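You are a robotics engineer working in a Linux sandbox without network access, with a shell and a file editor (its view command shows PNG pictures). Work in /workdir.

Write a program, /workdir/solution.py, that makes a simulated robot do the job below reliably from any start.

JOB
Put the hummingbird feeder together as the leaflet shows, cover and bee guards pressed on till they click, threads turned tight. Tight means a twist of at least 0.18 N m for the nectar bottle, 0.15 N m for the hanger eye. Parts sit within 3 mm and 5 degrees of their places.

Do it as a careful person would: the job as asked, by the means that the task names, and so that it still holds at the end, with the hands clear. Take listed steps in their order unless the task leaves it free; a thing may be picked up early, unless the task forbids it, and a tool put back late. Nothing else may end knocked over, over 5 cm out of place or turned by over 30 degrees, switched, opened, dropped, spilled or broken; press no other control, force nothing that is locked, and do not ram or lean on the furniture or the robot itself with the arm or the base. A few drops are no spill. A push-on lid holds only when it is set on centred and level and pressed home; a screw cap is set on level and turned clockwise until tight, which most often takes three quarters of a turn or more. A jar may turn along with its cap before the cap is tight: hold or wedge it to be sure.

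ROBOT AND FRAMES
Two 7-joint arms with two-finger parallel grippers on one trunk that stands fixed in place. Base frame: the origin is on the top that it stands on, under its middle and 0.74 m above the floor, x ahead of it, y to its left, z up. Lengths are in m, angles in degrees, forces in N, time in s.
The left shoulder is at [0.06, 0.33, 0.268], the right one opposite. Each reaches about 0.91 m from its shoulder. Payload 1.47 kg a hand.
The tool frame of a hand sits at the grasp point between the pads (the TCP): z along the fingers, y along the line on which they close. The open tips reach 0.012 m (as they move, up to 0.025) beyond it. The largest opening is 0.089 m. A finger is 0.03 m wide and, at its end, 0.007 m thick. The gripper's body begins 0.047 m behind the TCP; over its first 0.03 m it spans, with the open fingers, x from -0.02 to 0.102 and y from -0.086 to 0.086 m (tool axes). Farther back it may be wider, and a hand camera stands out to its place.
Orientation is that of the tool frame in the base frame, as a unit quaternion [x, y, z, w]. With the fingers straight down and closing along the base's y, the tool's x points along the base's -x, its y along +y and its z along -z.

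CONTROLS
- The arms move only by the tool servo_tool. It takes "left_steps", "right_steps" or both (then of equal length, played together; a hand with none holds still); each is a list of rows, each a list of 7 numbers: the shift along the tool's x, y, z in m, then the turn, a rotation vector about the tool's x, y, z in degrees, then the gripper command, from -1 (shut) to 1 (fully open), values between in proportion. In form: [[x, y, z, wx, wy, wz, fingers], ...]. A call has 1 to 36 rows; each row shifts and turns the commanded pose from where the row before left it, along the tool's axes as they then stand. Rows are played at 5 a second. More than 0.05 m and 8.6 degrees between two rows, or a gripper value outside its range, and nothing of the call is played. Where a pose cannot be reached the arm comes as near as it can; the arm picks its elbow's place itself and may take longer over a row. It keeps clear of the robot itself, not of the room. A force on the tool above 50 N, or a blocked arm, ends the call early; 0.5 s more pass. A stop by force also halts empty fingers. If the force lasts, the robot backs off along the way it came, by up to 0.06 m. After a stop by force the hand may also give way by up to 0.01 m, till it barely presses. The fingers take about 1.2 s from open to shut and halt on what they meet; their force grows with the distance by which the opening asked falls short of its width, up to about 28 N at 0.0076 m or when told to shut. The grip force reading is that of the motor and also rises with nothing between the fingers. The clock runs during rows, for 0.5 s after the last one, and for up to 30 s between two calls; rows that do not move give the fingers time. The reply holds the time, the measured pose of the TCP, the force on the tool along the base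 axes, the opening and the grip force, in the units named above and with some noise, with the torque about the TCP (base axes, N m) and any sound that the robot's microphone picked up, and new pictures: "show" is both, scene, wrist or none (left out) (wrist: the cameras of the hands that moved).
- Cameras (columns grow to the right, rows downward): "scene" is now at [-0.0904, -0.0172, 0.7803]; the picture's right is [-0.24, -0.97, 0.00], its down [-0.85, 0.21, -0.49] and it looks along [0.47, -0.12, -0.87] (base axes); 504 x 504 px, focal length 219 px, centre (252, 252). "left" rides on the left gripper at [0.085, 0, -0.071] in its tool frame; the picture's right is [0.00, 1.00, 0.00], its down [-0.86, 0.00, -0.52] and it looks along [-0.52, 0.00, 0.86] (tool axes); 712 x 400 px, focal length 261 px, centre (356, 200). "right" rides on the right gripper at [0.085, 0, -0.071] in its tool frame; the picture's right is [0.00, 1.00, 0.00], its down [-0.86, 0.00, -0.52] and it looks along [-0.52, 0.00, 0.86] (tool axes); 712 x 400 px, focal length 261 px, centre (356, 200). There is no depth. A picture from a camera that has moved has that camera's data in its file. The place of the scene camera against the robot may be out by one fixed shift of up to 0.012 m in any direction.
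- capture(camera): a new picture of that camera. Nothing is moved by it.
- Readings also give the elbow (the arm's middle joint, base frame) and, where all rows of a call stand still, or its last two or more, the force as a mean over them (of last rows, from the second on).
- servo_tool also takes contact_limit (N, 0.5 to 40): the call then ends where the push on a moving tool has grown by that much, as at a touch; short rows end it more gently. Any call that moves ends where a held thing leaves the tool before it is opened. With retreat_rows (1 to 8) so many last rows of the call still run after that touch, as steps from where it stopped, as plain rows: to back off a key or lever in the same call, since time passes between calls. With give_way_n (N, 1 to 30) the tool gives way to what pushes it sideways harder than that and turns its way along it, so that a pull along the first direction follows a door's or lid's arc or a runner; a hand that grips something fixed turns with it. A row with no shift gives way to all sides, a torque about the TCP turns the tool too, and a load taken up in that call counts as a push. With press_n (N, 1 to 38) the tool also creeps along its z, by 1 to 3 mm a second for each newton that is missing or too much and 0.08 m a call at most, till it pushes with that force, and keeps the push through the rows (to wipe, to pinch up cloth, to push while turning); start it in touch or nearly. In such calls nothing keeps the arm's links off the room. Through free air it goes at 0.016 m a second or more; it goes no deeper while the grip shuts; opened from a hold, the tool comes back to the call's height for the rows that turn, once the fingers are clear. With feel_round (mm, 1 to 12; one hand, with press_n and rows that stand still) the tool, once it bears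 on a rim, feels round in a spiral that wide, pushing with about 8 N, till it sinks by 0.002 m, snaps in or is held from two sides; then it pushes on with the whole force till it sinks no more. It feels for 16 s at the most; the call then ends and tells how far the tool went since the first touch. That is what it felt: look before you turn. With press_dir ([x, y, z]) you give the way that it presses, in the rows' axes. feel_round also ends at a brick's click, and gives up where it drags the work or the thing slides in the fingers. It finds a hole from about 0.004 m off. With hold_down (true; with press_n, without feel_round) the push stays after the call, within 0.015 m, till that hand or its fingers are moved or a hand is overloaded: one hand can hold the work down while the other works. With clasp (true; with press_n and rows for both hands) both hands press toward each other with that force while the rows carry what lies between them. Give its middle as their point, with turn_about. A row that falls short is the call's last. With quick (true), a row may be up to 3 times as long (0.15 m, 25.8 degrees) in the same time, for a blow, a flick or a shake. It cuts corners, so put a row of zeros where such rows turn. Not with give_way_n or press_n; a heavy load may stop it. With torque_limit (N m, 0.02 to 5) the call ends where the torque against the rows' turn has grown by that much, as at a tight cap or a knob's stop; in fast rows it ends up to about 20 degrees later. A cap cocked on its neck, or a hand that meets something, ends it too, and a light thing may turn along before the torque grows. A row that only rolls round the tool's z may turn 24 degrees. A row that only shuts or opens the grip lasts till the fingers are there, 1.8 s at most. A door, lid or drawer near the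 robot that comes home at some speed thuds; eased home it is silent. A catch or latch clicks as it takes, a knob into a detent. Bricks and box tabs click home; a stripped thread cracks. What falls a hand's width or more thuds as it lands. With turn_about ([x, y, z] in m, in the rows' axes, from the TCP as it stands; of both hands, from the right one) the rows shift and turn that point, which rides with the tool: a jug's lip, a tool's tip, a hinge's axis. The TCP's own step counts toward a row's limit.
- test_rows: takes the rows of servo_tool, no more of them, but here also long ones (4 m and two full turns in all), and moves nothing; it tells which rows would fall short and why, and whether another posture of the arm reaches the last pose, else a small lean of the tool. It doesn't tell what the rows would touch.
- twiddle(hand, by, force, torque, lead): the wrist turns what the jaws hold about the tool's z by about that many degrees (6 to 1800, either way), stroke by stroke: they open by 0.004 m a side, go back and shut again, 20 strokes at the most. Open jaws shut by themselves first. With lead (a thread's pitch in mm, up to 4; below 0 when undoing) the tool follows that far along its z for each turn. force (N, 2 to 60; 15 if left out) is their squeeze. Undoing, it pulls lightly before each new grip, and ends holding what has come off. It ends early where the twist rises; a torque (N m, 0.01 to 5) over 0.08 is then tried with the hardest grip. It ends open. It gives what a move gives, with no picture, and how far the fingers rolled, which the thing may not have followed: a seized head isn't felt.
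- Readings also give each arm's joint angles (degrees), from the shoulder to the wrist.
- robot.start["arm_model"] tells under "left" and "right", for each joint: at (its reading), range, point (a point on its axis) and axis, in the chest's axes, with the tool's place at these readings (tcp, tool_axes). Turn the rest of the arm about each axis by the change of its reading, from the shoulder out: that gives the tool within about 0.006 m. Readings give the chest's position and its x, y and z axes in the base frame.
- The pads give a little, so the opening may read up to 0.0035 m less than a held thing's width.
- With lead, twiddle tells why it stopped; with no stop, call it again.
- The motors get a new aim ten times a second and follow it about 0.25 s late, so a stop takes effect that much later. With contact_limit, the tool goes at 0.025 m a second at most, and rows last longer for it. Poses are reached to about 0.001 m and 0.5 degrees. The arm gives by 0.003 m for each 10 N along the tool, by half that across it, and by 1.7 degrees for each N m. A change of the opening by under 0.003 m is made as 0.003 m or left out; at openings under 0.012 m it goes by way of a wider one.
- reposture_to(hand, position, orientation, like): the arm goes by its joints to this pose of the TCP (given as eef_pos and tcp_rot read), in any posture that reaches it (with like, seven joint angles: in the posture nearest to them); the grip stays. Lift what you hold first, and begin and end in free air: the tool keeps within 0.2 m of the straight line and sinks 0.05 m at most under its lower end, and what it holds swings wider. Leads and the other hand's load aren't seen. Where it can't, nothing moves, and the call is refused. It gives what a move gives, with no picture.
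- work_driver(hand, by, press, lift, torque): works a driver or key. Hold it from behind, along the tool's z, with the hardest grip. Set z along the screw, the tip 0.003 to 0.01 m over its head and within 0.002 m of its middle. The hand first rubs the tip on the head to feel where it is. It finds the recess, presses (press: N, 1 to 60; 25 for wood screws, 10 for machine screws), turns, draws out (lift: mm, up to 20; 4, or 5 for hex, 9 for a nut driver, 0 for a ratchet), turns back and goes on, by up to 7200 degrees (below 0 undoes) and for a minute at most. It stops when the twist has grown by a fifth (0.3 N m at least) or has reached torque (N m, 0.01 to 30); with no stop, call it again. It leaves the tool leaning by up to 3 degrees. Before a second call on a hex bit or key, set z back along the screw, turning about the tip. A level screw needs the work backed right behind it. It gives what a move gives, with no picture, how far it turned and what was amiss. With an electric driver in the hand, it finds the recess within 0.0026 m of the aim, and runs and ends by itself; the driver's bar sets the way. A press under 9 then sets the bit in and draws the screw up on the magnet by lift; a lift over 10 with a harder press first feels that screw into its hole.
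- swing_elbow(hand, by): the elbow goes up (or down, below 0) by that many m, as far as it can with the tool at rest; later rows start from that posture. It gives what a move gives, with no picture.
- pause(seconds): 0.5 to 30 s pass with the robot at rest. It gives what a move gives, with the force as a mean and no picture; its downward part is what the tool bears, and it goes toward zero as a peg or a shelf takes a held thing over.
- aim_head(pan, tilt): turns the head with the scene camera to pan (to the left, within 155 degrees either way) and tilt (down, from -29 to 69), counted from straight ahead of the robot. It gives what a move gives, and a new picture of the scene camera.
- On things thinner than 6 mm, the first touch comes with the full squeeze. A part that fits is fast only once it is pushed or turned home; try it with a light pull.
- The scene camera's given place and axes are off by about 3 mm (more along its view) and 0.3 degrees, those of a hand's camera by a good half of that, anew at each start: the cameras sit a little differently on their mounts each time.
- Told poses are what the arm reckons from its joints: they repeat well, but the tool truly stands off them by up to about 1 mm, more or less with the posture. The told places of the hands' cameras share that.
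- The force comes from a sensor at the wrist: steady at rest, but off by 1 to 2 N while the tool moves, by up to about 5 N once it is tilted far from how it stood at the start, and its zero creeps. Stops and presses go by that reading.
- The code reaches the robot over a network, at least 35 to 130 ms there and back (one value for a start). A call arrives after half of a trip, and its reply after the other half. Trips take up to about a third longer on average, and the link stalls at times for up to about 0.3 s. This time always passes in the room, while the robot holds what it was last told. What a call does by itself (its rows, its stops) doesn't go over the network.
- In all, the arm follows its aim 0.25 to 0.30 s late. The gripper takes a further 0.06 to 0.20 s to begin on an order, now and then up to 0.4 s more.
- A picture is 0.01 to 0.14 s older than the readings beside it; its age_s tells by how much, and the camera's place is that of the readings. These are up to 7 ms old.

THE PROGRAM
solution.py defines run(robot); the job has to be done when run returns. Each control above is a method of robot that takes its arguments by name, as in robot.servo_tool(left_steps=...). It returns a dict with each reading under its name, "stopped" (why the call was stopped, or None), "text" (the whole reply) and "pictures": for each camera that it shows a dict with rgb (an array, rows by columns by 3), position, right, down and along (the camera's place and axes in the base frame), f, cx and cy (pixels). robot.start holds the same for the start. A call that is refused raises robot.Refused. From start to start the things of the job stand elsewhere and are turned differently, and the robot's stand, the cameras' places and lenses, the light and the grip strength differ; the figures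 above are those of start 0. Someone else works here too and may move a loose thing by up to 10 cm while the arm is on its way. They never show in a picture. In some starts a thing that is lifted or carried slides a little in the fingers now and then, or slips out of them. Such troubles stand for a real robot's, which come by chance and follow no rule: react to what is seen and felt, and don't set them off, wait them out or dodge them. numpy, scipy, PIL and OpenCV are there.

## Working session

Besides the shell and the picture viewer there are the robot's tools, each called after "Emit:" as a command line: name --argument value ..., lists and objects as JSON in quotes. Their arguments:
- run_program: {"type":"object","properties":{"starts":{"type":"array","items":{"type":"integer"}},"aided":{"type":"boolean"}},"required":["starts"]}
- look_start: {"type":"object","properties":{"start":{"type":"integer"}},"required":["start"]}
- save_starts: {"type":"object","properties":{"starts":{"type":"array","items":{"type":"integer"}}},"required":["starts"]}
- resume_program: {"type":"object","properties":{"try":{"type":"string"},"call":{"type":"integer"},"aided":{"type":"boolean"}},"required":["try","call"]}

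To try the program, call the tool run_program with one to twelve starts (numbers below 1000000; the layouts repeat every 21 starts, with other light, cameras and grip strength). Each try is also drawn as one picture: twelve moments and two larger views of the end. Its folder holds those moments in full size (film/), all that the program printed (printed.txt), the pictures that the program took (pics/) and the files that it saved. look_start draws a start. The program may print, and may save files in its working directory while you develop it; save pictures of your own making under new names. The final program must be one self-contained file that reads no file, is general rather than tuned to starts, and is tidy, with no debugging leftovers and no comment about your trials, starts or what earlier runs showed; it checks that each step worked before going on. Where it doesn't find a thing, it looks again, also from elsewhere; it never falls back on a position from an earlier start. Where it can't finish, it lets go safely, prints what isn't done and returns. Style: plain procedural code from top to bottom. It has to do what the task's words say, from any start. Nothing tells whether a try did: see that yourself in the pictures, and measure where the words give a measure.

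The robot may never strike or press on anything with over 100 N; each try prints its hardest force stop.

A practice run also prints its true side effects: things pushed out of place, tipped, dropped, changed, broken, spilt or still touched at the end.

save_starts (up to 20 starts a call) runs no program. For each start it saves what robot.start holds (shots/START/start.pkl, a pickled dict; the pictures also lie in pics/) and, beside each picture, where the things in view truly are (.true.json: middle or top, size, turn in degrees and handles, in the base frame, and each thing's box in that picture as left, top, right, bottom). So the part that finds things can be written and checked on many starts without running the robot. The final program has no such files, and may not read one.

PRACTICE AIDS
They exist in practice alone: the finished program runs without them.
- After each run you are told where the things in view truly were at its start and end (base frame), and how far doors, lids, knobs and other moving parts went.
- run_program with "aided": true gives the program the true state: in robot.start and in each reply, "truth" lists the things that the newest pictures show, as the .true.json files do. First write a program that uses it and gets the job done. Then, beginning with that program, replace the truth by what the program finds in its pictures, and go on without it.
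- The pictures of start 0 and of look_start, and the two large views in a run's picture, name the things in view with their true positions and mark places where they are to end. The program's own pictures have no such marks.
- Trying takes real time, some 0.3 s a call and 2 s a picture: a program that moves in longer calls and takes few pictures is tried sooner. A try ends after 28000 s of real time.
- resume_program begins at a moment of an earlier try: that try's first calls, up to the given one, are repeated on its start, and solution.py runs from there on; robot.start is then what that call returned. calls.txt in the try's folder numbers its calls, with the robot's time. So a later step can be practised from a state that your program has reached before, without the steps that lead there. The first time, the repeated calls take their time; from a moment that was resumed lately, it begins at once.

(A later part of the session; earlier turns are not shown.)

```bash
cd /workdir; cat src/00_head.py src/20_parts.py src/55_grips.py
```

```text
"""Assembles the hummingbird feeder: ring, cover, flowers, bee guards, bottle, ant moat, hanger eye.

Lengths are in metres and angles in radians unless a name or a comment says otherwise. A pose is a 4 x 4 matrix
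in the base frame. A part's own frame sits in the middle of its underside, with z up its axis.
"""
from itertools import product
from types import SimpleNamespace

import cv2
import numpy as np
from scipy import ndimage
from scipy.optimize import least_squares
from scipy.spatial.transform import Rotation

HANDS = ('left', 'right')
CAMERAS = HANDS + ('scene',)
OTHER = {'left': 'right', 'right': 'left'}
MM = 0.001
DEG = np.pi / 180
UP = np.array([0., 0, 1])
FIFTH = 72 * DEG

S = SimpleNamespace()


class Setback(Exception):
    """An attempt went wrong and has to be begun again."""


class Blocked(Setback):
    """An arm did not get to where it was to go."""


# ---------------------------------------------------------------- poses

def turn_about_axis(axis, angle):
    """Rotation matrices about a coordinate axis (0, 1, 2) for an angle or an array of angles."""
    angle = np.asarray(angle, float)
    i, j = (axis + 1) % 3, (axis + 2) % 3
    R = np.zeros(angle.shape + (3, 3))
    R[..., axis, axis] = 1
    R[..., i, i] = R[..., j, j] = np.cos(angle)
    R[..., j, i] = np.sin(angle)
    R[..., i, j] = -R[..., j, i]
    return R


def pose(position, axes=np.eye(3)):
    T = np.eye(4)
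    T[:3, :3], T[:3, 3] = axes, position
    return T


def upright(position, yaw=0.0):
    return pose(position, turn_about_axis(2, yaw))


def shifted(T, by):
    return pose(T[:3, 3] + by, T[:3, :3])


def carried(T, points):
    """Points given in the frame T, in the frame that T is given in."""
    return np.asarray(points) @ T[:3, :3].T + T[:3, 3]


def heading(yaw):
    return np.stack([np.cos(yaw), np.sin(yaw), np.zeros_like(yaw)], -1)


def yaw_of(vector):
    return np.arctan2(vector[1], vector[0])


def wrapped(angle, period=2 * np.pi):
    return (angle + period / 2) % period - period / 2


def flat_distance(a, b):
    return np.linalg.norm((np.asarray(a) - b)[..., :2], axis=-1)


def tool_axes(yaw, lean=0.0):
    """Fingers down with the camera side toward yaw; a positive lean raises the camera side."""
    return turn_about_axis(2, yaw) @ turn_about_axis(1, -lean) @ np.diag([1., -1, -1])


def circle(radius, z=0.0, n=24):
    return radius * heading(np.arange(n) * 2 * np.pi / n) + z * UP


# ---------------------------------------------------------------- the parts

def solid(*profile):
    """Points round a convex solid of revolution, from (radius, height) pairs in mm."""
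    return np.vstack([circle(r, z, 48) for r, z in profile]) * MM


EYE_LOOP = np.vstack([circle(14.5, 0, 24), circle(13, 2, 24), circle(13, -2, 24)])[:, [0, 2, 1]] * MM + 39.5 * MM * UP
RING_HOLE = [solid((61, 6))]
ROUND_STUD = [solid((7, 135), (7, 155))]
SOLIDS = {
    'basin': [solid((67, 0), (67, 8.5)), solid((60, 8.5), (60, 32.5), (58.5, 34))],
    'ring': [solid((90.5, 0), (90.5, 8))],
    'cover': [solid((65, 0), (65, 13), (63, 15)), solid((24.6, 15), (24.6, 36))],
    'flower': [solid((14.5, 5), (14.5, 8))],
    'guard': [solid((8, 0), (8, 11), (5.5, 14))],
    'bottle': [solid((18.5, 0), (18.5, 27)), solid((18.5, 27), (26, 43), (26, 83), (26, 127), (19, 135))],
    'moat': [solid((27, 0), (27, 14))],
    'eye': [solid((11, 0), (11, 29.5)), EYE_LOOP],
}
COLOUR = {'basin': 'red', 'ring': 'green', 'cover': 'red', 'flower': 'white', 'guard': 'yellow', 'bottle': 'red',
          'moat': 'green', 'eye': 'yellow'}
RADIUS = {kind: np.linalg.norm(np.vstack(s)[:, :2], axis=1).max() for kind, s in SOLIDS.items()}
HEIGHT = {kind: np.vstack(s)[:, 2].max() for kind, s in SOLIDS.items()}
LYING_HEIGHT = {'bottle': 26 * MM, 'eye': 11 * MM, 'guard': 8 * MM, 'flower': 14 * MM}
PORT_CIRCLE = 46 * MM
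LEAFLET = np.array([0.21, 0.0965, 0.265])
LEAFLET_RIDGE = 0.056


def lying(kind, middle, direction):
    """The pose of a part on its side, with its axis toward the direction and its x axis level."""
    along = heading(direction)
    position = np.r_[middle[:2], LYING_HEIGHT[kind]] - along * HEIGHT[kind] / 2
    return pose(position, np.column_stack([np.cross(UP, along), UP, along]))


def stance(T):
    """1 for a part that stands upright, 0 for one on its side, -1 for one that stands on its head."""
    return round(T[2, 2])


def middle_of(kind, T):
    return carried(T, HEIGHT[kind] / 2 * UP)


def leaflet_faces(T):
    """The faces of the leaflet's wedge as rows (nx, ny, nz, d), with n . p + d below zero inside."""
    length, depth, height = LEAFLET
    faces = [(1, 0, 0, -length), (-1, 0, 0, -length), (0, 0, 1, -height), (0, 1, 0, -depth), (0, -1, 0, -depth),
             (0, -height, depth + LEAFLET_RIDGE, -height * depth), (0, height, depth - LEAFLET_RIDGE, -height * depth)]
    faces = np.array(faces) / np.linalg.norm(np.array(faces)[:, :3], axis=1)[:, None]
    return faces @ np.linalg.inv(T)


def inside_table(points):
    """How far points lie inside the table's nearest edge."""
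    return (S.table[:, 2] - np.asarray(points)[..., :2] @ S.table[:, :2].T).min(axis=-1)


# ---------------------------------------------------------------- how each part is gripped and where it goes

# Opening to approach with, width when held, height of the fingertips and of the middle of the grip, all in mm.
GRIPS = {'basin': (18, 5.7, 12, 24), 'ring': (16, 7.3, 2.5, 5), 'cover': (56, 48.7, 25, 31),
         'flower': (39, 28, 1.6, 5), 'guard': (27, 16, 3.5, 7), 'bottle': (74, 51.2, 102, 113),
         'moat': (68, 53.5, 4, 9), 'eye': (40, 4.8, 32, 42)}
LYING_GRIPS = {'bottle': (86, 52, 12, 26), 'eye': (44, 22, 4, 11), 'guard': (34, 16, 2.5, 8)}
ALONG_LYING = {'bottle': (0.085, 0.11, 0.06), 'eye': (0.0225, 0.025), 'guard': (0.008,)}
BANKS = {'bottle': (0, -12, 12, -22, 22), 'eye': (0, -12, 12), 'guard': (0,)}
UPRIGHT_LEANS = (0, 15, 30, 45, 58, 70, -18, -33)
ERECTING_LEANS = {'bottle': (45, 30, 57, -33, 15), 'eye': (57, 66, -33), 'guard': (68,)}
PAD_HALF = 15.5 * MM
GUARD_DROP = 8 * MM  # leaning fingers meet the table before a guard between them does

# Height above the table of a part's underside where it first meets the feeder, and where it ends.
ENTRY = {'ring': 0.034, 'cover': 0.034, 'flower': 0.0555, 'guard': 0.0555, 'bottle': 0.0585, 'moat': 0.189,
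         'eye': 0.189}
SEAT = {'ring': 0.008, 'cover': 0.0225, 'flower': 0.038, 'guard': 0.046, 'bottle': 0.038, 'moat': 0.173, 'eye': 0.177}
TIGHT = {'bottle': 0.18, 'eye': 0.15}
PITCH = {'bottle': 4 * MM, 'eye': 1 * MM}


def grip_numbers(kind, T):
    return np.array((GRIPS if stance(T) else LYING_GRIPS)[kind]) * MM


def grip_pose(kind, T, point, yaw, lean, bank):
    """The tool pose at which the pads close on a part at a point of the table, with their lowest corner off it.

    The tool leans about the line on which it closes, and banks about the axis of a part that lies on its side."""
    _, width, tips, middle = grip_numbers(kind, T)
    if bank:
        tips = max(tips, middle - (middle - 0.002 - (width / 2 + 0.007) * abs(np.sin(bank))) / np.cos(bank))
    R, side, pivot = tool_axes(yaw, lean), np.sign(lean), np.r_[point[:2], middle]
    ahead = min((middle - tips) / np.tan(2 * abs(lean) + 1e-9), PAD_HALF * np.cos(lean))
    corner = (tips - middle) * UP - side * ahead * heading(yaw)
    banked = pose(pivot, Rotation.from_rotvec(bank * heading(yaw)).as_matrix())
    return banked @ pose(corner - R @ [-side * PAD_HALF, 0, tip_reach(width)], R)


def grip_options(kind, T, leans):
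    """Tool poses at which a part can be gripped, each with a cost."""
    own, ways = yaw_of(T[:3, 0]), []
    if not stance(T):
        for (rank, along), flip, bank in product(enumerate(ALONG_LYING[kind]), (0, np.pi), BANKS[kind]):
            ways.append((carried(T, along * UP), yaw_of(T[:3, 2]) + flip, bank * DEG, 0.3 * rank + abs(bank) / 25))
    elif kind in ('ring', 'basin'):
        for k, off, side in product(range(5), (0, -14, 14), (-90, 90)):
            angle = own + FIFTH * (k + 0.5) + off * DEG
            point = T[:3, 3] + (0.089 if kind == 'ring' else 0.0583) * heading(angle)
            ways.append((point, angle + side * DEG, 0, abs(off) / 70))
    elif kind in ('cover', 'flower'):
        for k, side in product(range(5), (-90, 90)):
            point = T[:3, 3] - (kind == 'cover') * 0.8 * MM * heading(own + k * FIFTH)
            ways.append((point, own + k * FIFTH + side * DEG, 0, 0))
    else:
        ways = [(T[:3, 3], own + turn * DEG, 0, 0) for turn in range(0, 360, 180 if kind == 'eye' else 18)]
    if kind in ('flower', 'guard') and stance(T) > 0:
        ways += [(point + off * heading(yaw), yaw, 0, 0.7) for point, yaw, _, _ in ways for off in (-0.007, 0.007)]
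    best = 0 if stance(T) > 0 else ERECTING_LEANS[kind][0]
    return [SimpleNamespace(tool=grip_pose(kind, T, point, yaw, lean * DEG, bank), lean=lean,
                            cost=cost + abs(lean - best) / 50)
            for point, yaw, bank, cost in ways for lean in leans]


def look_pose(axes, target, distance, floor=0.09, slant=0.38):
    """The tool pose that shows a target well above the fingers in the hand's picture."""
    T = pose(target - axes @ (CAMERA_MOUNT[:3, 3] + distance * np.array([-np.sin(slant), 0, np.cos(slant)])), axes)
    return shifted(T, max(floor - T[2, 3], 0) * UP)


def raised(T, height):
    return shifted(T, max(height - T[2, 3], 0) * UP)


def pick_stops(kind, T, grip):
    """Where the tool looks at a part, where it stands over it, where it grips it and where it lifts it to."""
    size = RADIUS[kind] if stance(T) else HEIGHT[kind] / 2
    top = middle_of(kind, T) + abs(stance(T)) * HEIGHT[kind] / 2 * UP
    over = shifted(grip, max(top[2] + 0.055 - grip[2, 3], 0.04) * UP)
    lifted = shifted(grip, (0.11 if kind in ('ring', 'basin') else 0.075) * UP)
    return [look_pose(grip[:3, :3], top, 0.15 + size, over[2, 3] + 0.025), over, grip, lifted]


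def plan_pick(hand, thing, grip, start=None):
    stops = pick_stops(thing.kind, thing.pose, grip)
    shape = hand_shape(grip_numbers(thing.kind, thing.pose)[0])
    if start is not None:
        stops = [tool(hand)] + stops
    return plan_visit(hand, stops, shape, [thing], start)


def load_for(hand, thing, grip):
    """A part as it will sit in the hand, once the closing fingers have brought it to their middle."""
    T = np.linalg.inv(grip) @ thing.pose
    T[1, 3] = np.sign(T[1, 3]) * {'ring': 0.087, 'basin': 0.0575}.get(thing.kind, 0)
    opened, width = grip_numbers(thing.kind, thing.pose)[:2]
    return SimpleNamespace(hand=hand, kind=thing.kind, pose=T, gripped=T, width=width, opened=opened)


def seat_options(kind, feeder, port):
    """Poses in which a part may end on the feeder, each with a cost."""
    if kind in ('flower', 'guard'):
        place = feeder @ upright(PORT_CIRCLE * heading(port * FIFTH) + SEAT[kind] * UP, port * FIFTH)
        turns = np.arange(0, 360, 72 if kind == 'flower' else 12)
    else:
        place = feeder @ pose(SEAT[kind] * UP)
        turns = np.arange(0, 360, 72 if kind == 'cover' else 24)
    return [place @ upright([0, 0, 0], turn * DEG) for turn in turns]


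def feeder_look(load, feeder, seat):
    """The tool pose that shows the place of a held part without the part hiding it."""
    axes = (seat @ np.linalg.inv(load.pose))[:3, :3]
    target = np.r_[feeder.pose[:2, 3], ENTRY[load.kind]]
    aside = {'ring': (0.04, -0.08 * np.sign(load.pose[1, 3]), 0.13), 'cover': (0.035, 0.14, 0.13),
             'bottle': (0.035, 0.09, 0.16)}.get(load.kind)
    if aside is None:
        distance, slant = 0.165 if load.kind == 'eye' else 0.155, 0.38 if target[2] > 0.1 else 0.26
        return [look_pose(axes, target, distance, slant=slant)]
    sides = (1,) if load.kind == 'ring' else (1, -1)
    return [pose(target - axes @ (np.array(aside) * [1, side, 1]), axes) for side in sides]


def mounting_plans(load, feeder, port, gone=()):
    """The visits to the feeder that put a held part in its place, once some things are gone from the table."""
    for seat in seat_options(load.kind, feeder.pose, port):
        end = seat @ np.linalg.inv(load.pose)
        outward = (end - feeder.pose)[:3, 3] * [1, 1, 0] / PORT_CIRCLE
        if load.kind in ('flower', 'guard') and (abs(end[:3, 1] @ outward) > 0.37 or np.linalg.norm(outward) < 0.95):
            continue
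        for look in feeder_look(load, feeder, seat):
            stops = [look, shifted(end, (ENTRY[load.kind] - SEAT[load.kind] + 0.03) * UP), end]
            if load.kind in TIGHT:
                stops += [end @ upright([0, 0, 0], turn * DEG) for turn in (110, 215)]
            plan = plan_visit(load.hand, stops, hand_shape(load.opened, load), [feeder, *gone])
            if plan:
                plan.seat, plan.port = seat, port
                yield plan


def failures(plan):
    """How often no way was found to about the posture that a plan begins with."""
    return sum(hand == plan.hand and np.abs(q - plan.postures[0]).max() < 0.5 for hand, q in S.dead_ends)


def burden(plan):
    return plan.cost + 2 * failures(plan)


def preference(plan):
    """A plan's cost with the way to it; chance has a share that grows with each setback, so that others get tried."""
    way = np.abs(plan.postures[0] - joints(plan.hand)).max()
    return burden(plan) + 0.1 * way + 0.3 * (plan.hand != S.last_hand) + 0.4 * S.setbacks * S.random.random()


def serving_costs(kind, feeder, ports, gone, enough=0.5):
    """For each hand that can put this kind of part on the feeder, what that costs; a low cost ends the search."""
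    part = SimpleNamespace(kind=kind, pose=np.eye(4))
    grips = [option.tool for option in grip_options(kind, part.pose, [0])[:2 if kind == 'ring' else 1]]
    costs = {}
    for hand, port, grip in product(HANDS, ports, grips):
        plans = mounting_plans(load_for(hand, part, grip), feeder, port, gone)
        while costs.get(hand, 9) > enough and (plan := next(plans, None)):
            costs[hand] = min(plan.cost, costs.get(hand, 9))
    return costs


def pick_plans(thing, hands, leans):
    """The ways to pick a thing up; hands gives each hand's extra cost."""
    for hand, option in product(hands, grip_options(thing.kind, thing.pose, leans)):
        plan = plan_pick(hand, thing, option.tool)
        if plan:
            plan.cost += option.cost + hands[hand]
            plan.load, plan.lean = load_for(hand, thing, option.tool), option.lean
            yield plan


def footprint(kind, erect):
    """The radius that a part takes up on the table."""
    return RADIUS['ring'] if kind == 'basin' else max(RADIUS[kind], 0.03) if erect else HEIGHT[kind] / 2


def room_round(points, skip):
    """How far points of the table are from the things on it."""
    x, y, radius, _ = posts(skip).T
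    return (np.hypot(points[:, :1] - x, points[:, 1:2] - y) - radius).min(axis=1)


def free_spots(size, hands, skip):
    """Clear places on the table, well within reach of one of the hands and not far from the feeder, best first."""
    grid, faces, feet = S.cells, leaflet_faces(S.leaflet), FIXED_SPHERES[FIXED_SPHERES[:, 2] < 0.3, :3]
    room = np.min([room_round(grid, skip), flat_distance(grid[:, None], grid[~S.seen]).min(axis=1, initial=9),
                   (grid @ faces[:, :3].T + faces[:, 3]).max(axis=1) - 0.04, inside_table(grid) - 0.02,
                   flat_distance(grid[:, None], feet).min(axis=1) - 0.1], axis=0)
    reach = np.min([np.abs(flat_distance(grid, SHOULDER[hand]) - 0.47) for hand in hands], axis=0)
    cost = (10 * np.maximum(reach - 0.1, 0) + 15 * np.maximum(size + 0.07 - room, 0) + flat_distance(grid, S.site)
            + 5 * np.maximum(0.2 - inside_table(grid), 0))
    spots = []
    for k in np.argsort(cost):
        if room[k] > size + 0.012 and len(spots) < 14 and all(flat_distance(grid[k], p) > 0.06 for p in spots):
            spots.append(grid[k])
    return spots


def plan_setting_down(load, takers, skip, erect):
    """A visit that sets a held part on a free place near the feeder's, where one of any takers can grip it well."""
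    kind, tool_uppermost = load.kind, upright([0, 0, 0], -np.pi / 2 - yaw_of(load.pose[2]))
    for spot in free_spots(footprint(kind, erect), takers or [load.hand], skip):
        plans = []
        for yaw in np.arange(0, 360, 24) * DEG:
            place = upright(spot, yaw) if erect else lying(kind, spot, yaw) @ tool_uppermost
            end = shifted(place @ np.linalg.inv(load.pose), (kind == 'guard') * GUARD_DROP * UP)
            stops = [shifted(end, 0.085 * UP), end, shifted(end, 0.12 * UP)]
            plan = plan_visit(load.hand, stops, hand_shape(load.opened, load), skip)
            if plan and not failures(plan):
                plan.place = place
                plans.append(plan)
        for plan in sorted(plans, key=preference)[:3]:
            if not takers or suits(SimpleNamespace(kind=kind, pose=plan.place), takers, skip):
                return plan
    return None


def suits(thing, takers, skip):
    """Whether work could go on with a thing if it stood there, in place of those to skip."""
    things = S.things
    S.things = [other for other in things if not any(other is old for old in skip)] + [thing]
    if thing.kind == 'basin':
        good = workable(thing)
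    else:
        plans = pick_plans(thing, dict.fromkeys(takers, 0), [0] if stance(thing.pose) else ERECTING_LEANS[thing.kind])
        good = any(plan.cost < 1.3 and plan.load.pose[2, 2] < -0.2 for plan in plans)
    S.things = things
    return good


def workable(feeder):
    """Whether every step can be done with ease on a basin at this place."""
    for step, kind in enumerate(SEAT):
        gone = [thing for thing in S.things if thing.kind in list(SEAT)[:step + (kind != 'flower')]]
        for port in range(5 if kind == 'flower' else 1):
            if min(serving_costs(kind, feeder, [port], gone, 1.5).values(), default=9) > 1.5:
                return False
    return True


def plan_moving(thing, takers, limit):
    """A way to pick up a thing that has to be stood up or brought nearer before it can be mounted, or None."""
    leans = UPRIGHT_LEANS if stance(thing.pose) > 0 else {*ERECTING_LEANS[thing.kind], 66, 30, 15, 0}
    ways, tried = [], set()
    for plan in pick_plans(thing, {hand: 0.2 * (hand not in takers) for hand in HANDS}, leans):
        if plan.load.pose[2, 2] < -0.2:
            ways.append((preference(plan) + 3 * max(plan.load.pose[2, 2] + 0.7, 0), plan, True))
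        if stance(thing.pose) < 1:
            ways.append((preference(plan) + 2 + S.shifts, plan, False))
    for _, plan, erect in sorted(ways, key=lambda way: way[0]):
        manner = plan.hand, erect, round(plan.load.pose[2, 2], 1), round(plan.load.pose[0, 2], 1)
        if manner not in tried and burden(plan) < limit:
            tried.add(manner)
            if plan_setting_down(plan.load, takers, [thing], erect):
                plan.erect = erect
                return plan
    return None
```

```bash
cd /workdir; cat src/50_space.py src/60_move.py
```

```text
# ---------------------------------------------------------------- free space and paths

SILL_HEIGHT = 0.37
TRAVEL_FLOOR = 0.06
JOINT_WEIGHT = np.array([1.3, 1.3, 1, 1, 0.5, 0.5, 0.4])
LONGEST_HOP = np.radians([70, 35, 35, 35, 35, 35, 110])


def hand_shape(width, load=None):
    """The spheres that ride on a tool: gripper, fingers at an opening, and a part that is held."""
    spheres = [HAND_SPHERES, finger_spheres(width)]
    if load is not None:
        points = carried(load.pose, np.vstack(SOLIDS[load.kind])[::4])
        spheres.append(np.column_stack([points, np.full(len(points), 1e-4)]))
    return np.vstack(spheres)


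def load_of(hand):
    return S.held if S.held is not None and S.held.hand == hand else None


def shape_now(hand):
    return hand_shape(opening(hand), load_of(hand))


def posts(skip=()):
    """The things on the table as upright cylinders (x, y, radius, top)."""
    found = [np.array([9., 9, 0, 0])]
    for thing in S.things:
        kind, T = thing.kind, thing.pose
        if any(thing is other for other in skip):
            continue
        if not stance(T):
            found += [np.r_[carried(T, z * UP)[:2], RADIUS[kind], 2 * LYING_HEIGHT[kind]]
                      for z in np.linspace(0.1, 0.9, 5) * HEIGHT[kind]]
            continue
        for piece, place in [(kind, np.eye(4))] + (S.mounted if kind == 'basin' else []):
            x, y, z = (T @ place)[:3, 3]
            found.append(np.array([x, y, RADIUS[piece], z + HEIGHT[piece]]))
    return np.array(found)


def sphere_gaps(centres, radii, spheres):
    """The least gap between each set of spheres (n, m) and some other spheres."""
    a, b = centres.astype(np.float32), spheres[:, :3].astype(np.float32)
    squared = (a ** 2).sum(axis=-1)[..., None] - 2 * a @ b.T + (b ** 2).sum(axis=-1)
    return ((np.sqrt(np.maximum(squared, 0)) - spheres[:, 3].astype(np.float32)).min(axis=-1) - radii).min(axis=-1)


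def wall_gaps(points):
    """How far points are from the walls that may stand by the table's ends, and from the window behind the leaflet."""
    inside = S.table[:, 2] - points[..., :2] @ S.table[:, :2].T
    back = 1 + 2 * np.argmin(S.table[1::2, 2] - S.table[1::2, :2] @ S.leaflet[:2, 3])
    off_sill = np.maximum(np.abs(points[..., 2] - SILL_HEIGHT) - 0.03, 0)
    sill = np.hypot(np.maximum(inside[..., back] - 0.022, 0), off_sill)
    return np.minimum(sill, (inside + np.roll([0.02, 0.05, 0.35, 0.05], back)).min(axis=-1))


def gaps_of(hand, q, shape, skip=(), travelling=False, others=None):
    """How much room each posture (row) leaves to each sort of obstacle (column), beyond the safety margins."""
    centres, radii, link = arm_spheres(hand, q, shape)
    moving, lower, outer, on_tool = link > 0, link > 2, link > 3, link == 7
    off_body = 0.025 if travelling else 0.005
    faces = leaflet_faces(S.leaflet)
    leaflet = (centres[:, moving] @ faces[:, :3].T + faces[:, 3]).max(axis=-1) - radii[moving] - 0.015
    above = centres[..., 2] - radii
    floor = above - TRAVEL_FLOOR if travelling else np.where(radii > 0.01, above - 0.004, 20 * (above + 0.0015))
    x, y, radius, top = posts(skip).T
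    beside = np.maximum(np.hypot(centres[:, lower, :1] - x, centres[:, lower, 1:2] - y) - radius, 0)
    things = np.hypot(beside, np.maximum(centres[:, lower, 2:] - top, 0)) - travelling * (0.015 + 0.15 * top)
    own_base = flat_distance(FIXED_SPHERES[:, :2], SHOULDER[hand][:2]) < 0.1
    upper_arm = np.linalg.norm(centres[:, on_tool, None] - centres[:, None, link < 3], axis=-1) - radii[link < 3]
    gaps = [(wall_gaps(centres[:, moving]) - radii[moving]).min(axis=1), leaflet.min(axis=1), floor.min(axis=1),
            (things.min(axis=-1) - radii[lower]).min(axis=1),
            (upper_arm.min(axis=-1) - radii[on_tool]).min(axis=1) - 0.005 - off_body,
            sphere_gaps(centres[:, moving], radii[moving], FIXED_SPHERES[~own_base]) - off_body,
            sphere_gaps(centres[:, outer], radii[outer], FIXED_SPHERES[own_base]) - off_body]
    return np.column_stack(gaps + ([] if others is None else [sphere_gaps(centres, radii, others) - 0.03]))


def clearance(hand, q, shape, skip=(), travelling=False):
    """The least room that each posture leaves; below zero it must not be taken."""
    return gaps_of(hand, q, shape, skip, travelling).min(axis=1)


def strain(q):
    """How awkward postures are: near a joint's stop, stretched out, or twisted out of the upright plane."""
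    room = np.minimum(q - JOINT_MIN, JOINT_MAX - q).min(axis=-1)
    return (np.where((room < 6 * DEG) | (q[..., 3] < 34 * DEG), np.inf, 0) + 3 * np.maximum(0.35 - room, 0)
            + 2 * np.maximum(1.0 - q[..., 3], 0) + 3 * np.maximum(0.35 - np.abs(q[..., 5]), 0)
            + (0.3 * np.sin(q[..., [2, 4]]) ** 2 + 0.2 * np.abs(q[..., [2, 4]])).sum(axis=-1))


def poses_between(A, B, step, turn):
    """Evenly spaced poses after A up to B."""
    rotation = Rotation.from_matrix(A[:3, :3].T @ B[:3, :3]).as_rotvec()
    n = int(max(np.linalg.norm(B[:3, 3] - A[:3, 3]) / step, np.linalg.norm(rotation) / turn) - 1e-6) + 1
    return [pose(A[:3, 3] + share * (B - A)[:3, 3], A[:3, :3] @ Rotation.from_rotvec(share * rotation).as_matrix())
            for share in np.arange(1, n + 1) / n]


def track(hand, q, stops):
    """The postures (n, steps, 7) that postures q at the first stop pass through as the tool visits the others."""
    passed = [q]
    for A, B in zip(stops, stops[1:]):
        for T in poses_between(A, B, 0.06, 31 * DEG):
            passed.append(steered(hand, passed[-1], T))
    return np.stack(passed, axis=1)


def plan_visit(hand, stops, shape, skip=(), start=None):
    """The best way through a list of tool poses: its cost and its postures, or None."""
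    if np.linalg.norm(np.array(stops)[:, :3, 3] - SHOULDER[hand], axis=1).max() > 0.93:
        return None
    if start is None:
        family = postures_for(hand, stops[0])
        family = family[np.argsort(strain(family))][:(strain(family) < 4).sum()]
        elbows = np.round(link_frames(hand, family)[0][:, 3] / 0.06) if len(family) else np.zeros((0, 3))
        arrivals = family[np.sort(np.unique(elbows, axis=0, return_index=True)[1])[:6]]
    else:
        arrivals = start[None]
    if not len(arrivals):
        return None
    ways = track(hand, arrivals, stops)
    costs = strain(ways[:, start is not None:]).max(axis=1)
    for k in np.argsort(costs)[:np.isfinite(costs).sum()]:
        room = gaps_of(hand, ways[k], shape, skip)
        if start is not None:
            room = room[1:] - np.minimum(room[0], 0)
        if room.min() >= 0:
            least = min(room.min(), room[:, 4:].min() - 0.012)
            tightness = np.interp(least, [-0.012, 0, 0.008, 0.027], [2.2, 1.6, 0.6, 0])
            return SimpleNamespace(hand=hand, stops=stops, postures=ways[k], cost=costs[k] + tightness)
    return None


def upright_postures(hand):
    """Postures all round the shoulder with the arm in an upright plane and the fingers down."""
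    found = []
    for reach in (0.2, 0.28, 0.37, 0.48, 0.6):
        for z in (0.12, 0.18, 0.26, 0.36, 0.47):
            family = postures_for(hand, pose(SHOULDER[hand] * [1, 1, 0] + [reach, 0, z], tool_axes(0)))
            family = family[(np.abs(family[:, [0, 2, 4, 6]]).max(axis=1) < 0.02) & np.isfinite(strain(family))]
            found += [q + np.eye(7)[0] * swing * DEG for q in family[:1] for swing in range(-168, 169, 14)]
    return np.array(found)


def with_rolls(postures, rolls):
    return np.vstack([np.column_stack([postures[:, :6], np.full(len(postures), roll)]) for roll in rolls])


def joint_line(a, b, step=0.04):
    return np.linspace(a, b, 2 + int(np.abs((b - a) * JOINT_WEIGHT).max() / step))


def along_path(path, step):
    return np.vstack([path[0]] + [joint_line(a, b, step)[1:] for a, b in zip(path, path[1:])])


def way_tester(hand, ends, headroom=None):
    """A function that tells how far the even motion between two postures is free, and whether all of it is.

    The wrist has to stay off the first joint's axis. With a headroom, the tool has to stay over the table and may
    rise only by so much above the higher end. Near the two ends of a journey the way may be as tight as it is there."""
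    shape, others = shape_now(hand), standing_spheres(OTHER[hand], joints(OTHER[hand]))

    def gaps(q):
        wrist, place = link_frames(hand, q)[0][:, [5, 7]].transpose(1, 0, 2)
        room = [gaps_of(hand, q, shape, travelling=True, others=others), flat_distance(wrist, SHOULDER[hand]) - 0.11]
        return np.column_stack(room + ([inside_table(place) - 0.02, top + headroom - place[:, 2]] if headroom else []))

    def free_part(a, b):
        line = joint_line(a, b)
        for k in range(0, len(line), 20):
            q = line[k:k + 20]
            nearness = np.clip(2 - np.abs((q[:, None] - ends) * JOINT_WEIGHT).max(axis=-1) / 0.4, 0, 1)
            blocked = (gaps(q) < (nearness[..., None] * tightness).min(axis=1) - 0.002).any(axis=1)
            if blocked.any():
                return line[:k + blocked.argmax()], False
        return line, True

    top = link_frames(hand, ends)[0][:, 7, 2].max()
    tightness = np.minimum(gaps(ends), 0)
    return free_part


def random_posture(hand, near):
    if S.random.random() < 0.5:
        q = near + S.random.normal(0, S.random.choice([0.15, 0.5, 1]), 7) / JOINT_WEIGHT
    else:
        q = np.r_[S.random.choice(S.upright[hand])[:6] + S.random.normal(0, 0.15, 6), near[6]]
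    return np.clip(q, np.maximum(JOINT_MIN + 7 * DEG, [-9, -55 * DEG, -9, 35 * DEG, -9, -9, -9]), JOINT_MAX - 7 * DEG)


def grow_path(hand, ends, free_part, rounds):
    """Grows trees of free motions from both ends until they meet; gives the path through them, or None."""
    trees = [[[q]] for q in ends]

    def grow(tree, aim):
        branch = tree[np.linalg.norm((np.array([path[-1] for path in tree]) - aim) * JOINT_WEIGHT, axis=1).argmin()]
        line, whole = free_part(branch[-1], aim)
        tree += [branch + [q] for q in line[:0 if whole else 2:-7][::-1]]
        return whole

    for _ in range(rounds):
        small, large = sorted(trees, key=len)
        size = len(small)
        grow(small, random_posture(hand, small[S.random.integers(size)][-1]))
        if len(small) > size and grow(large, small[-1][-1]):
            return np.array(trees[0][-1] + trees[1][-1][-2::-1])
    return None


def straightened(path, free_part):
    """A path with its corners cut and with no joint moving more than it has to."""
    for _ in range(4):
        dense, k = along_path(path[::-1], 0.35), 0
        path = [dense[0]]
        while k < len(dense) - 1:
            k = next(j for j in range(len(dense) - 1, k, -1) if j == k + 1 or free_part(dense[k], dense[j])[1])
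            path.append(dense[k])
        path = np.array(path)
        gone = np.r_[0, np.linalg.norm(np.diff(path, axis=0), axis=1).cumsum()]
        for joint in range(7):
            even = path.copy()
            even[:, joint] = np.interp(gone, gone[[0, -1]], path[[0, -1], joint])
            if all(free_part(a, b)[1] for a, b in zip(even, even[1:])):
                path = even
    return path


def find_path(hand, goal):
    """Postures from the present one to a goal between which the joints may move evenly, or None.

    With a part in the hand the path keeps low and over the table where it can."""
    ends = np.array([joints(hand), goal])
    for headroom in (0.1, 0.25, None) if load_of(hand) else (None, None):
        free_part = way_tester(hand, ends, headroom)
        if free_part(*ends)[1]:
            return ends
        path = grow_path(hand, ends, free_part, 400 * (1 + min(len(S.dead_ends), 3)))
        if path is not None:
            return straightened(path, free_part)
    return None


def hops(hand, a, b):
    """An even joint motion cut into pieces along which the tool neither sags, swings wide nor tips its load far."""
    places, axes = (frames[:, 7] for frames in link_frames(hand, np.linspace(a, b, 13)))
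    run = places[-1] - places[0]
    along = np.clip((places - places[0]) @ run / (run @ run + 1e-9), 0, 1)
    swing = np.linalg.norm(places - places[0] - along[:, None] * run, axis=1).max()
    sag = places[[0, -1], 2].min() - places[:, 2].min()
    tips = load_of(hand) is not None and (axes[:, 2] @ axes[0, 2]).min() < np.cos(35 * DEG)
    if swing < 0.12 and sag < 0.02 and not tips and (np.abs(b - a) < LONGEST_HOP).all():
        return [b]
    return hops(hand, a, (a + b) / 2) + hops(hand, (a + b) / 2, b)


# ---------------------------------------------------------------- moving and looking

def command(name, **arguments):
    S.reading = getattr(S.robot, name)(**arguments)
    S.clicks += 'snap' in S.reading['text'] or 'click' in S.reading['text']
    if 'heard: pop' in S.reading['text']:
        S.faults.append('a catch that has popped open')
    return S.reading['stopped']


def check_hold(hand):
    """Raises a setback if the part in a hand is gone, or is caught somewhere else in the fingers."""
    load = load_of(hand)
    if load is not None and opening(hand) < load.width - 0.0027:
        load.width, place = 0, tool(hand)[:3, 3]
        set_fingers(hand, 0)
        load.width = opening(hand)
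        if load.width < 0.002:
            S.held, S.falls[load.kind] = None, place
        raise Setback(f'the {load.kind} slipped')


def move(hand, goal=None, width=None, step=0.04, turn=8 * DEG, rest=0, **options):
    """Takes the tool straight to a pose and rests for some rows; gives the reason if it was stopped."""
    if width is not None:
        S.fingers[hand] = float(np.clip(2 * width / WIDE_OPEN - 1, -1, 1))
    way = [S.aim[hand]] + ([] if goal is None else poses_between(S.aim[hand], goal, step, turn))
    steps = [np.linalg.inv(A) @ B for A, B in zip(way, way[1:])] + [np.eye(4)] * rest
    rows = [np.r_[D[:3, 3], Rotation.from_matrix(D[:3, :3]).as_rotvec() / DEG, S.fingers[hand]].round(7).tolist()
            for D in steps]
    stopped = None
    while rows and not stopped:
        stopped, rows = command('servo_tool', **{hand + '_steps': rows[:36]}, **options), rows[36:]
    astray = stopped or 'press_n' in options or np.linalg.norm((tool(hand) - way[-1])[:3, 3]) > 0.004
    S.aim[hand] = tool(hand) if astray else way[-1]
    check_hold(hand)
    return stopped


def go(hand, goal, **options):
    """A move through free air."""
    stopped = move(hand, goal, **options)
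    if stopped or np.linalg.norm((tool(hand) - goal)[:3, 3]) > 0.004:
        raise Blocked(f'the {hand} arm did not get through')


def set_fingers(hand, width):
    move(hand, width=width, rest=1)


def press(hand, force, rows):
    return move(hand, rest=rows, press_n=force)


def is_at(hand, T, distance, angle):
    D = np.linalg.inv(tool(hand)) @ T
    return np.linalg.norm(D[:3, 3]) < distance and Rotation.from_matrix(D[:3, :3]).magnitude() < angle


def hop_to(hand, q, halvings=2):
    """Takes an arm to a posture by its joints, in shorter hops or by rows if it must; gives whether it is there."""
    T = tool_at(hand, q)
    try:
        stopped = command('reposture_to', hand=hand, position=T[:3, 3].tolist(), like=(q / DEG).tolist(),
                          orientation=Rotation.from_matrix(T[:3, :3]).as_quat().tolist())
        S.aim[hand] = tool(hand) if stopped else T
        check_hold(hand)
        if stopped:
            raise Blocked(f'the {hand} arm was stopped on its way')
    except S.robot.Refused:
        S.log('REFUSED', joints(hand) / DEG, q / DEG)  # dev
        if halvings:
            return all(hop_to(hand, goal, halvings - 1) for goal in ((joints(hand) + q) / 2, q))
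        go(hand, T, step=0.02, turn=5 * DEG)
    return np.abs(link_frames(hand, joints(hand))[0] - link_frames(hand, q)[0]).max() < 0.04


def follow(hand, path):
    """Gives whether the arm kept to the path up to its end."""
    legs = [(a, b) for a, b in zip(path, path[1:]) if np.abs(b - a).max() > 0.5 * DEG]
    return all(hop_to(hand, q) for a, b in legs for q in hops(hand, a, b))


def reach_posture(hand, q):
    """Takes an arm to a posture by a free way, seeking a new one if it strays; gives whether it got there."""
    for _ in range(3):
        path = find_path(hand, q)
        if path is None or follow(hand, path):
            return path is not None
        S.log('STRAYED', hand, joints(hand) / DEG)  # dev
    return False


def swept_spheres(hand, postures):
    centres, radii, _ = arm_spheres(hand, postures, hand_shape(WIDE_OPEN, load_of(hand)))
    swept = np.column_stack([centres.reshape(-1, 3), np.tile(radii, len(centres))])
    return swept[np.unique(np.round(swept / 0.025), axis=0, return_index=True)[1]]


def make_room(hand, postures):
    """Takes the other arm clear of these postures and, if it can, of the way to them; gives whether there is room."""
    other = OTHER[hand]
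    now, shape = joints(other), hand_shape(WIDE_OPEN, load_of(other))
    needed, wished = swept_spheres(hand, postures), swept_spheres(hand, joint_line(joints(hand), postures[0], 0.1))

    def gaps(q):
        centres, radii, link = arm_spheres(other, q, shape)
        return np.array([sphere_gaps(centres[:, link > 0], radii[link > 0], swept)[0] for swept in (needed, wished)])

    if gaps(now).min() > 0.035:
        return True
    parks = with_rolls(S.upright[other], [np.clip(now[6], -2.4, 2.4), 0])
    reach = link_frames(other, parks)[0][:, 7] - SHOULDER[other] * [1, 1, 0]
    parks = parks[(reach[:, 2] > 0.25) & (flat_distance(reach, 0) < 0.5)]
    free = gaps_of(other, parks, shape, travelling=True, others=standing_spheres(hand, joints(hand)))
    parks = np.vstack([now, parks[free.min(axis=1) > 0.005]])
    room = np.array([gaps(q) for q in parks])
    merit = (np.interp(room, [-0.03, 0.04, 0.12], [0, 1, 1.4]) @ [2, 1] - 0.25 * np.abs(parks - now)[:, 0]
             - 0.05 * np.abs(parks - now).sum(axis=1))
    return any(reach_posture(other, parks[k]) for k in [k for k in np.argsort(-merit) if room[k, 0] > 0.012][:4])


def travel(hand, postures):
    """Brings an arm to the first of some postures, with the other arm clear of them all."""
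    S.goal = hand, postures[0]
    if not (make_room(hand, postures) and reach_posture(hand, postures[0])):
        raise Blocked(f'no free way for the {hand} arm')
    S.last_hand = hand


def rise_clear(hand, spare=0.0):
    """Lifts a hand straight up until it is high enough over the table and the things on it to travel."""
    for _ in range(6):
        _, _, floor, things = gaps_of(hand, joints(hand), shape_now(hand), travelling=True)[0, :4]
        if min(floor, things) > spare - 0.005 or tool(hand)[2, 3] > 0.36:
            return
        move(hand, shifted(S.aim[hand], 0.04 * UP), step=0.02)


def ease_off(hand):
    """Takes an arm that has come close to the robot's body a little way off it."""
    q = joints(hand) + np.vstack([np.zeros(7), S.random.normal(0, 0.07, (400, 7))])
    room = gaps_of(hand, q, shape_now(hand), travelling=True, others=standing_spheres(OTHER[hand], joints(OTHER[hand])))
    if room[0, 4:7].min() < 0:
        hop_to(hand, q[room.min(axis=1).argmax()])


def hand_picture(hand):
    move(hand, rest=1)
    return S.robot.capture(camera=hand)['pictures'][hand]


def scene_picture(pan):
    command('aim_head', pan=float(pan), tilt=60)
    return S.reading['pictures']['scene']


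def look(camera, pan=0):
    """Takes a picture with a hand's camera or, at a pan in degrees, with the head's, and notes what it shows."""
    picture = scene_picture(pan) if camera == 'scene' else hand_picture(camera)
    if camera in HANDS and opening(camera) > WIDE_OPEN - 0.4 * MM and len(S.mountings[camera]) < 12:
        calibrate(camera, read_view(camera, picture))
    view = read_view(camera, picture)
    notice(view)
    return view


def go_to_lookout(hand, roll):
    """Takes a hand high up near where it is, with its wrist rolled so; gives whether there was a straight way."""
    places = link_frames(hand, S.upright[hand])[0][:, 7]
    high = (places[:, 2] > 0.4) & (flat_distance(places, SHOULDER[hand]) < 0.4)
    nearest = np.argsort(np.linalg.norm(places[high] - tool(hand)[:3, 3], axis=1))[:6]
    others = standing_spheres(OTHER[hand], joints(OTHER[hand]))
    for q in with_rolls(S.upright[hand][high][nearest], [roll]):
        ends = np.array([joints(hand), q])
        room = gaps_of(hand, q, shape_now(hand), travelling=True, others=others)
        if room.min() > 0 and way_tester(hand, ends)(*ends)[1]:
            try:
                follow(hand, ends)
            except Setback:
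                rise_clear(hand)
            return True
    return False


def survey():
    """Finds the table, the leaflet and the parts in sight, from the head and from both hands held high."""
    taken = [(camera, S.robot.start, picture) for camera, picture in S.robot.start['pictures'].items()]

    def take(camera, pan=0):
        picture = scene_picture(pan) if camera == 'scene' else hand_picture(camera)
        taken.append((camera, S.reading, picture))

    def views(cameras):
        latest, found = S.reading, []
        for camera, reading, picture in taken:
            S.reading = reading
            found += [read_view(camera, picture)] if camera in cameras else []
        S.reading = latest
        return found

    for pan in (110, -110, 0):
        take('scene', pan)
    S.table = find_table(views(['scene']))
    for hand in HANDS:
        move(hand, raised(S.aim[hand], min(0.41, S.aim[hand][2, 3] + 0.17)), WIDE_OPEN)
        take(hand)
    take('scene')
    S.leaflet = find_leaflet(views(CAMERAS))
    for hand in HANDS:
        for roll in np.copysign(DEG, joints(hand)[6]) * np.array([130, 20, -90]):
            if go_to_lookout(hand, roll):
                take(hand)
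    take('scene')
    S.leaflet = None
    S.table = find_table(views(CAMERAS))
    S.leaflet = find_leaflet(views(CAMERAS))
    S.cells = level_grid(np.zeros(3), 1.2, 0.025).reshape(-1, 3)
    S.cells = S.cells[inside_table(S.cells) > 0.01]
    S.seen = np.zeros(len(S.cells), bool)
    for view in views(HANDS):
        calibrate(view.camera, view)
    for view in views(CAMERAS):
        notice(view)


def lookouts():
    """Free postures above the table, each with its hand and with the cells of the table that its camera would show."""
    found = []
    for hand in HANDS:
        postures = with_rolls(S.upright[hand], np.array([-140, -50, 50, 140]) * DEG)
        postures = postures[link_frames(hand, postures)[0][:, 7, 2] > 0.25]
        for q in postures[clearance(hand, postures, hand_shape(WIDE_OPEN), travelling=True) > 0.01]:
            camera = SimpleNamespace(pose=tool_at(hand, q) @ CAMERA_MOUNT, f=261, centre=np.array([356, 200]))
            found.append((hand, q, in_plain_sight(camera, S.cells)))
    return [lookout for lookout in found if load_of(lookout[0]) is None]


def search(kind):
    """Looks over the table from more and more places until a part of this kind turns up."""
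    wanted = np.where(S.seen, 1., 4.) * S.random.uniform(0.2, 1, len(S.seen))
    if kind in S.falls:
        wanted *= 1 + 30 * np.exp(-(flat_distance(S.cells, S.falls[kind]) / 0.15) ** 2)
    for pan in (0, 110, -110):
        wanted[look('scene', pan).cells] *= 0.3
        if known(kind):
            return
    places = lookouts()
    for _ in range(14):
        hand, q, cells = max(places, key=lambda p: p[2] @ wanted / (3 + np.abs(p[1] - joints(p[0])).max()))
        wanted[cells] *= 0.4
        try:
            set_fingers(hand, WIDE_OPEN)
            travel(hand, q[None])
        except Setback:
            continue
        for camera in (hand, 'scene'):
            wanted[look(camera).cells] *= 0.3
        if known(kind):
            return
    S.setbacks += 2
    raise Setback(f'the {kind} is nowhere to be seen')


def find(kind):
    """The likeliest thing of a kind on the table."""
    if not known(kind):
        search(kind)
    return known(kind)[0]
```

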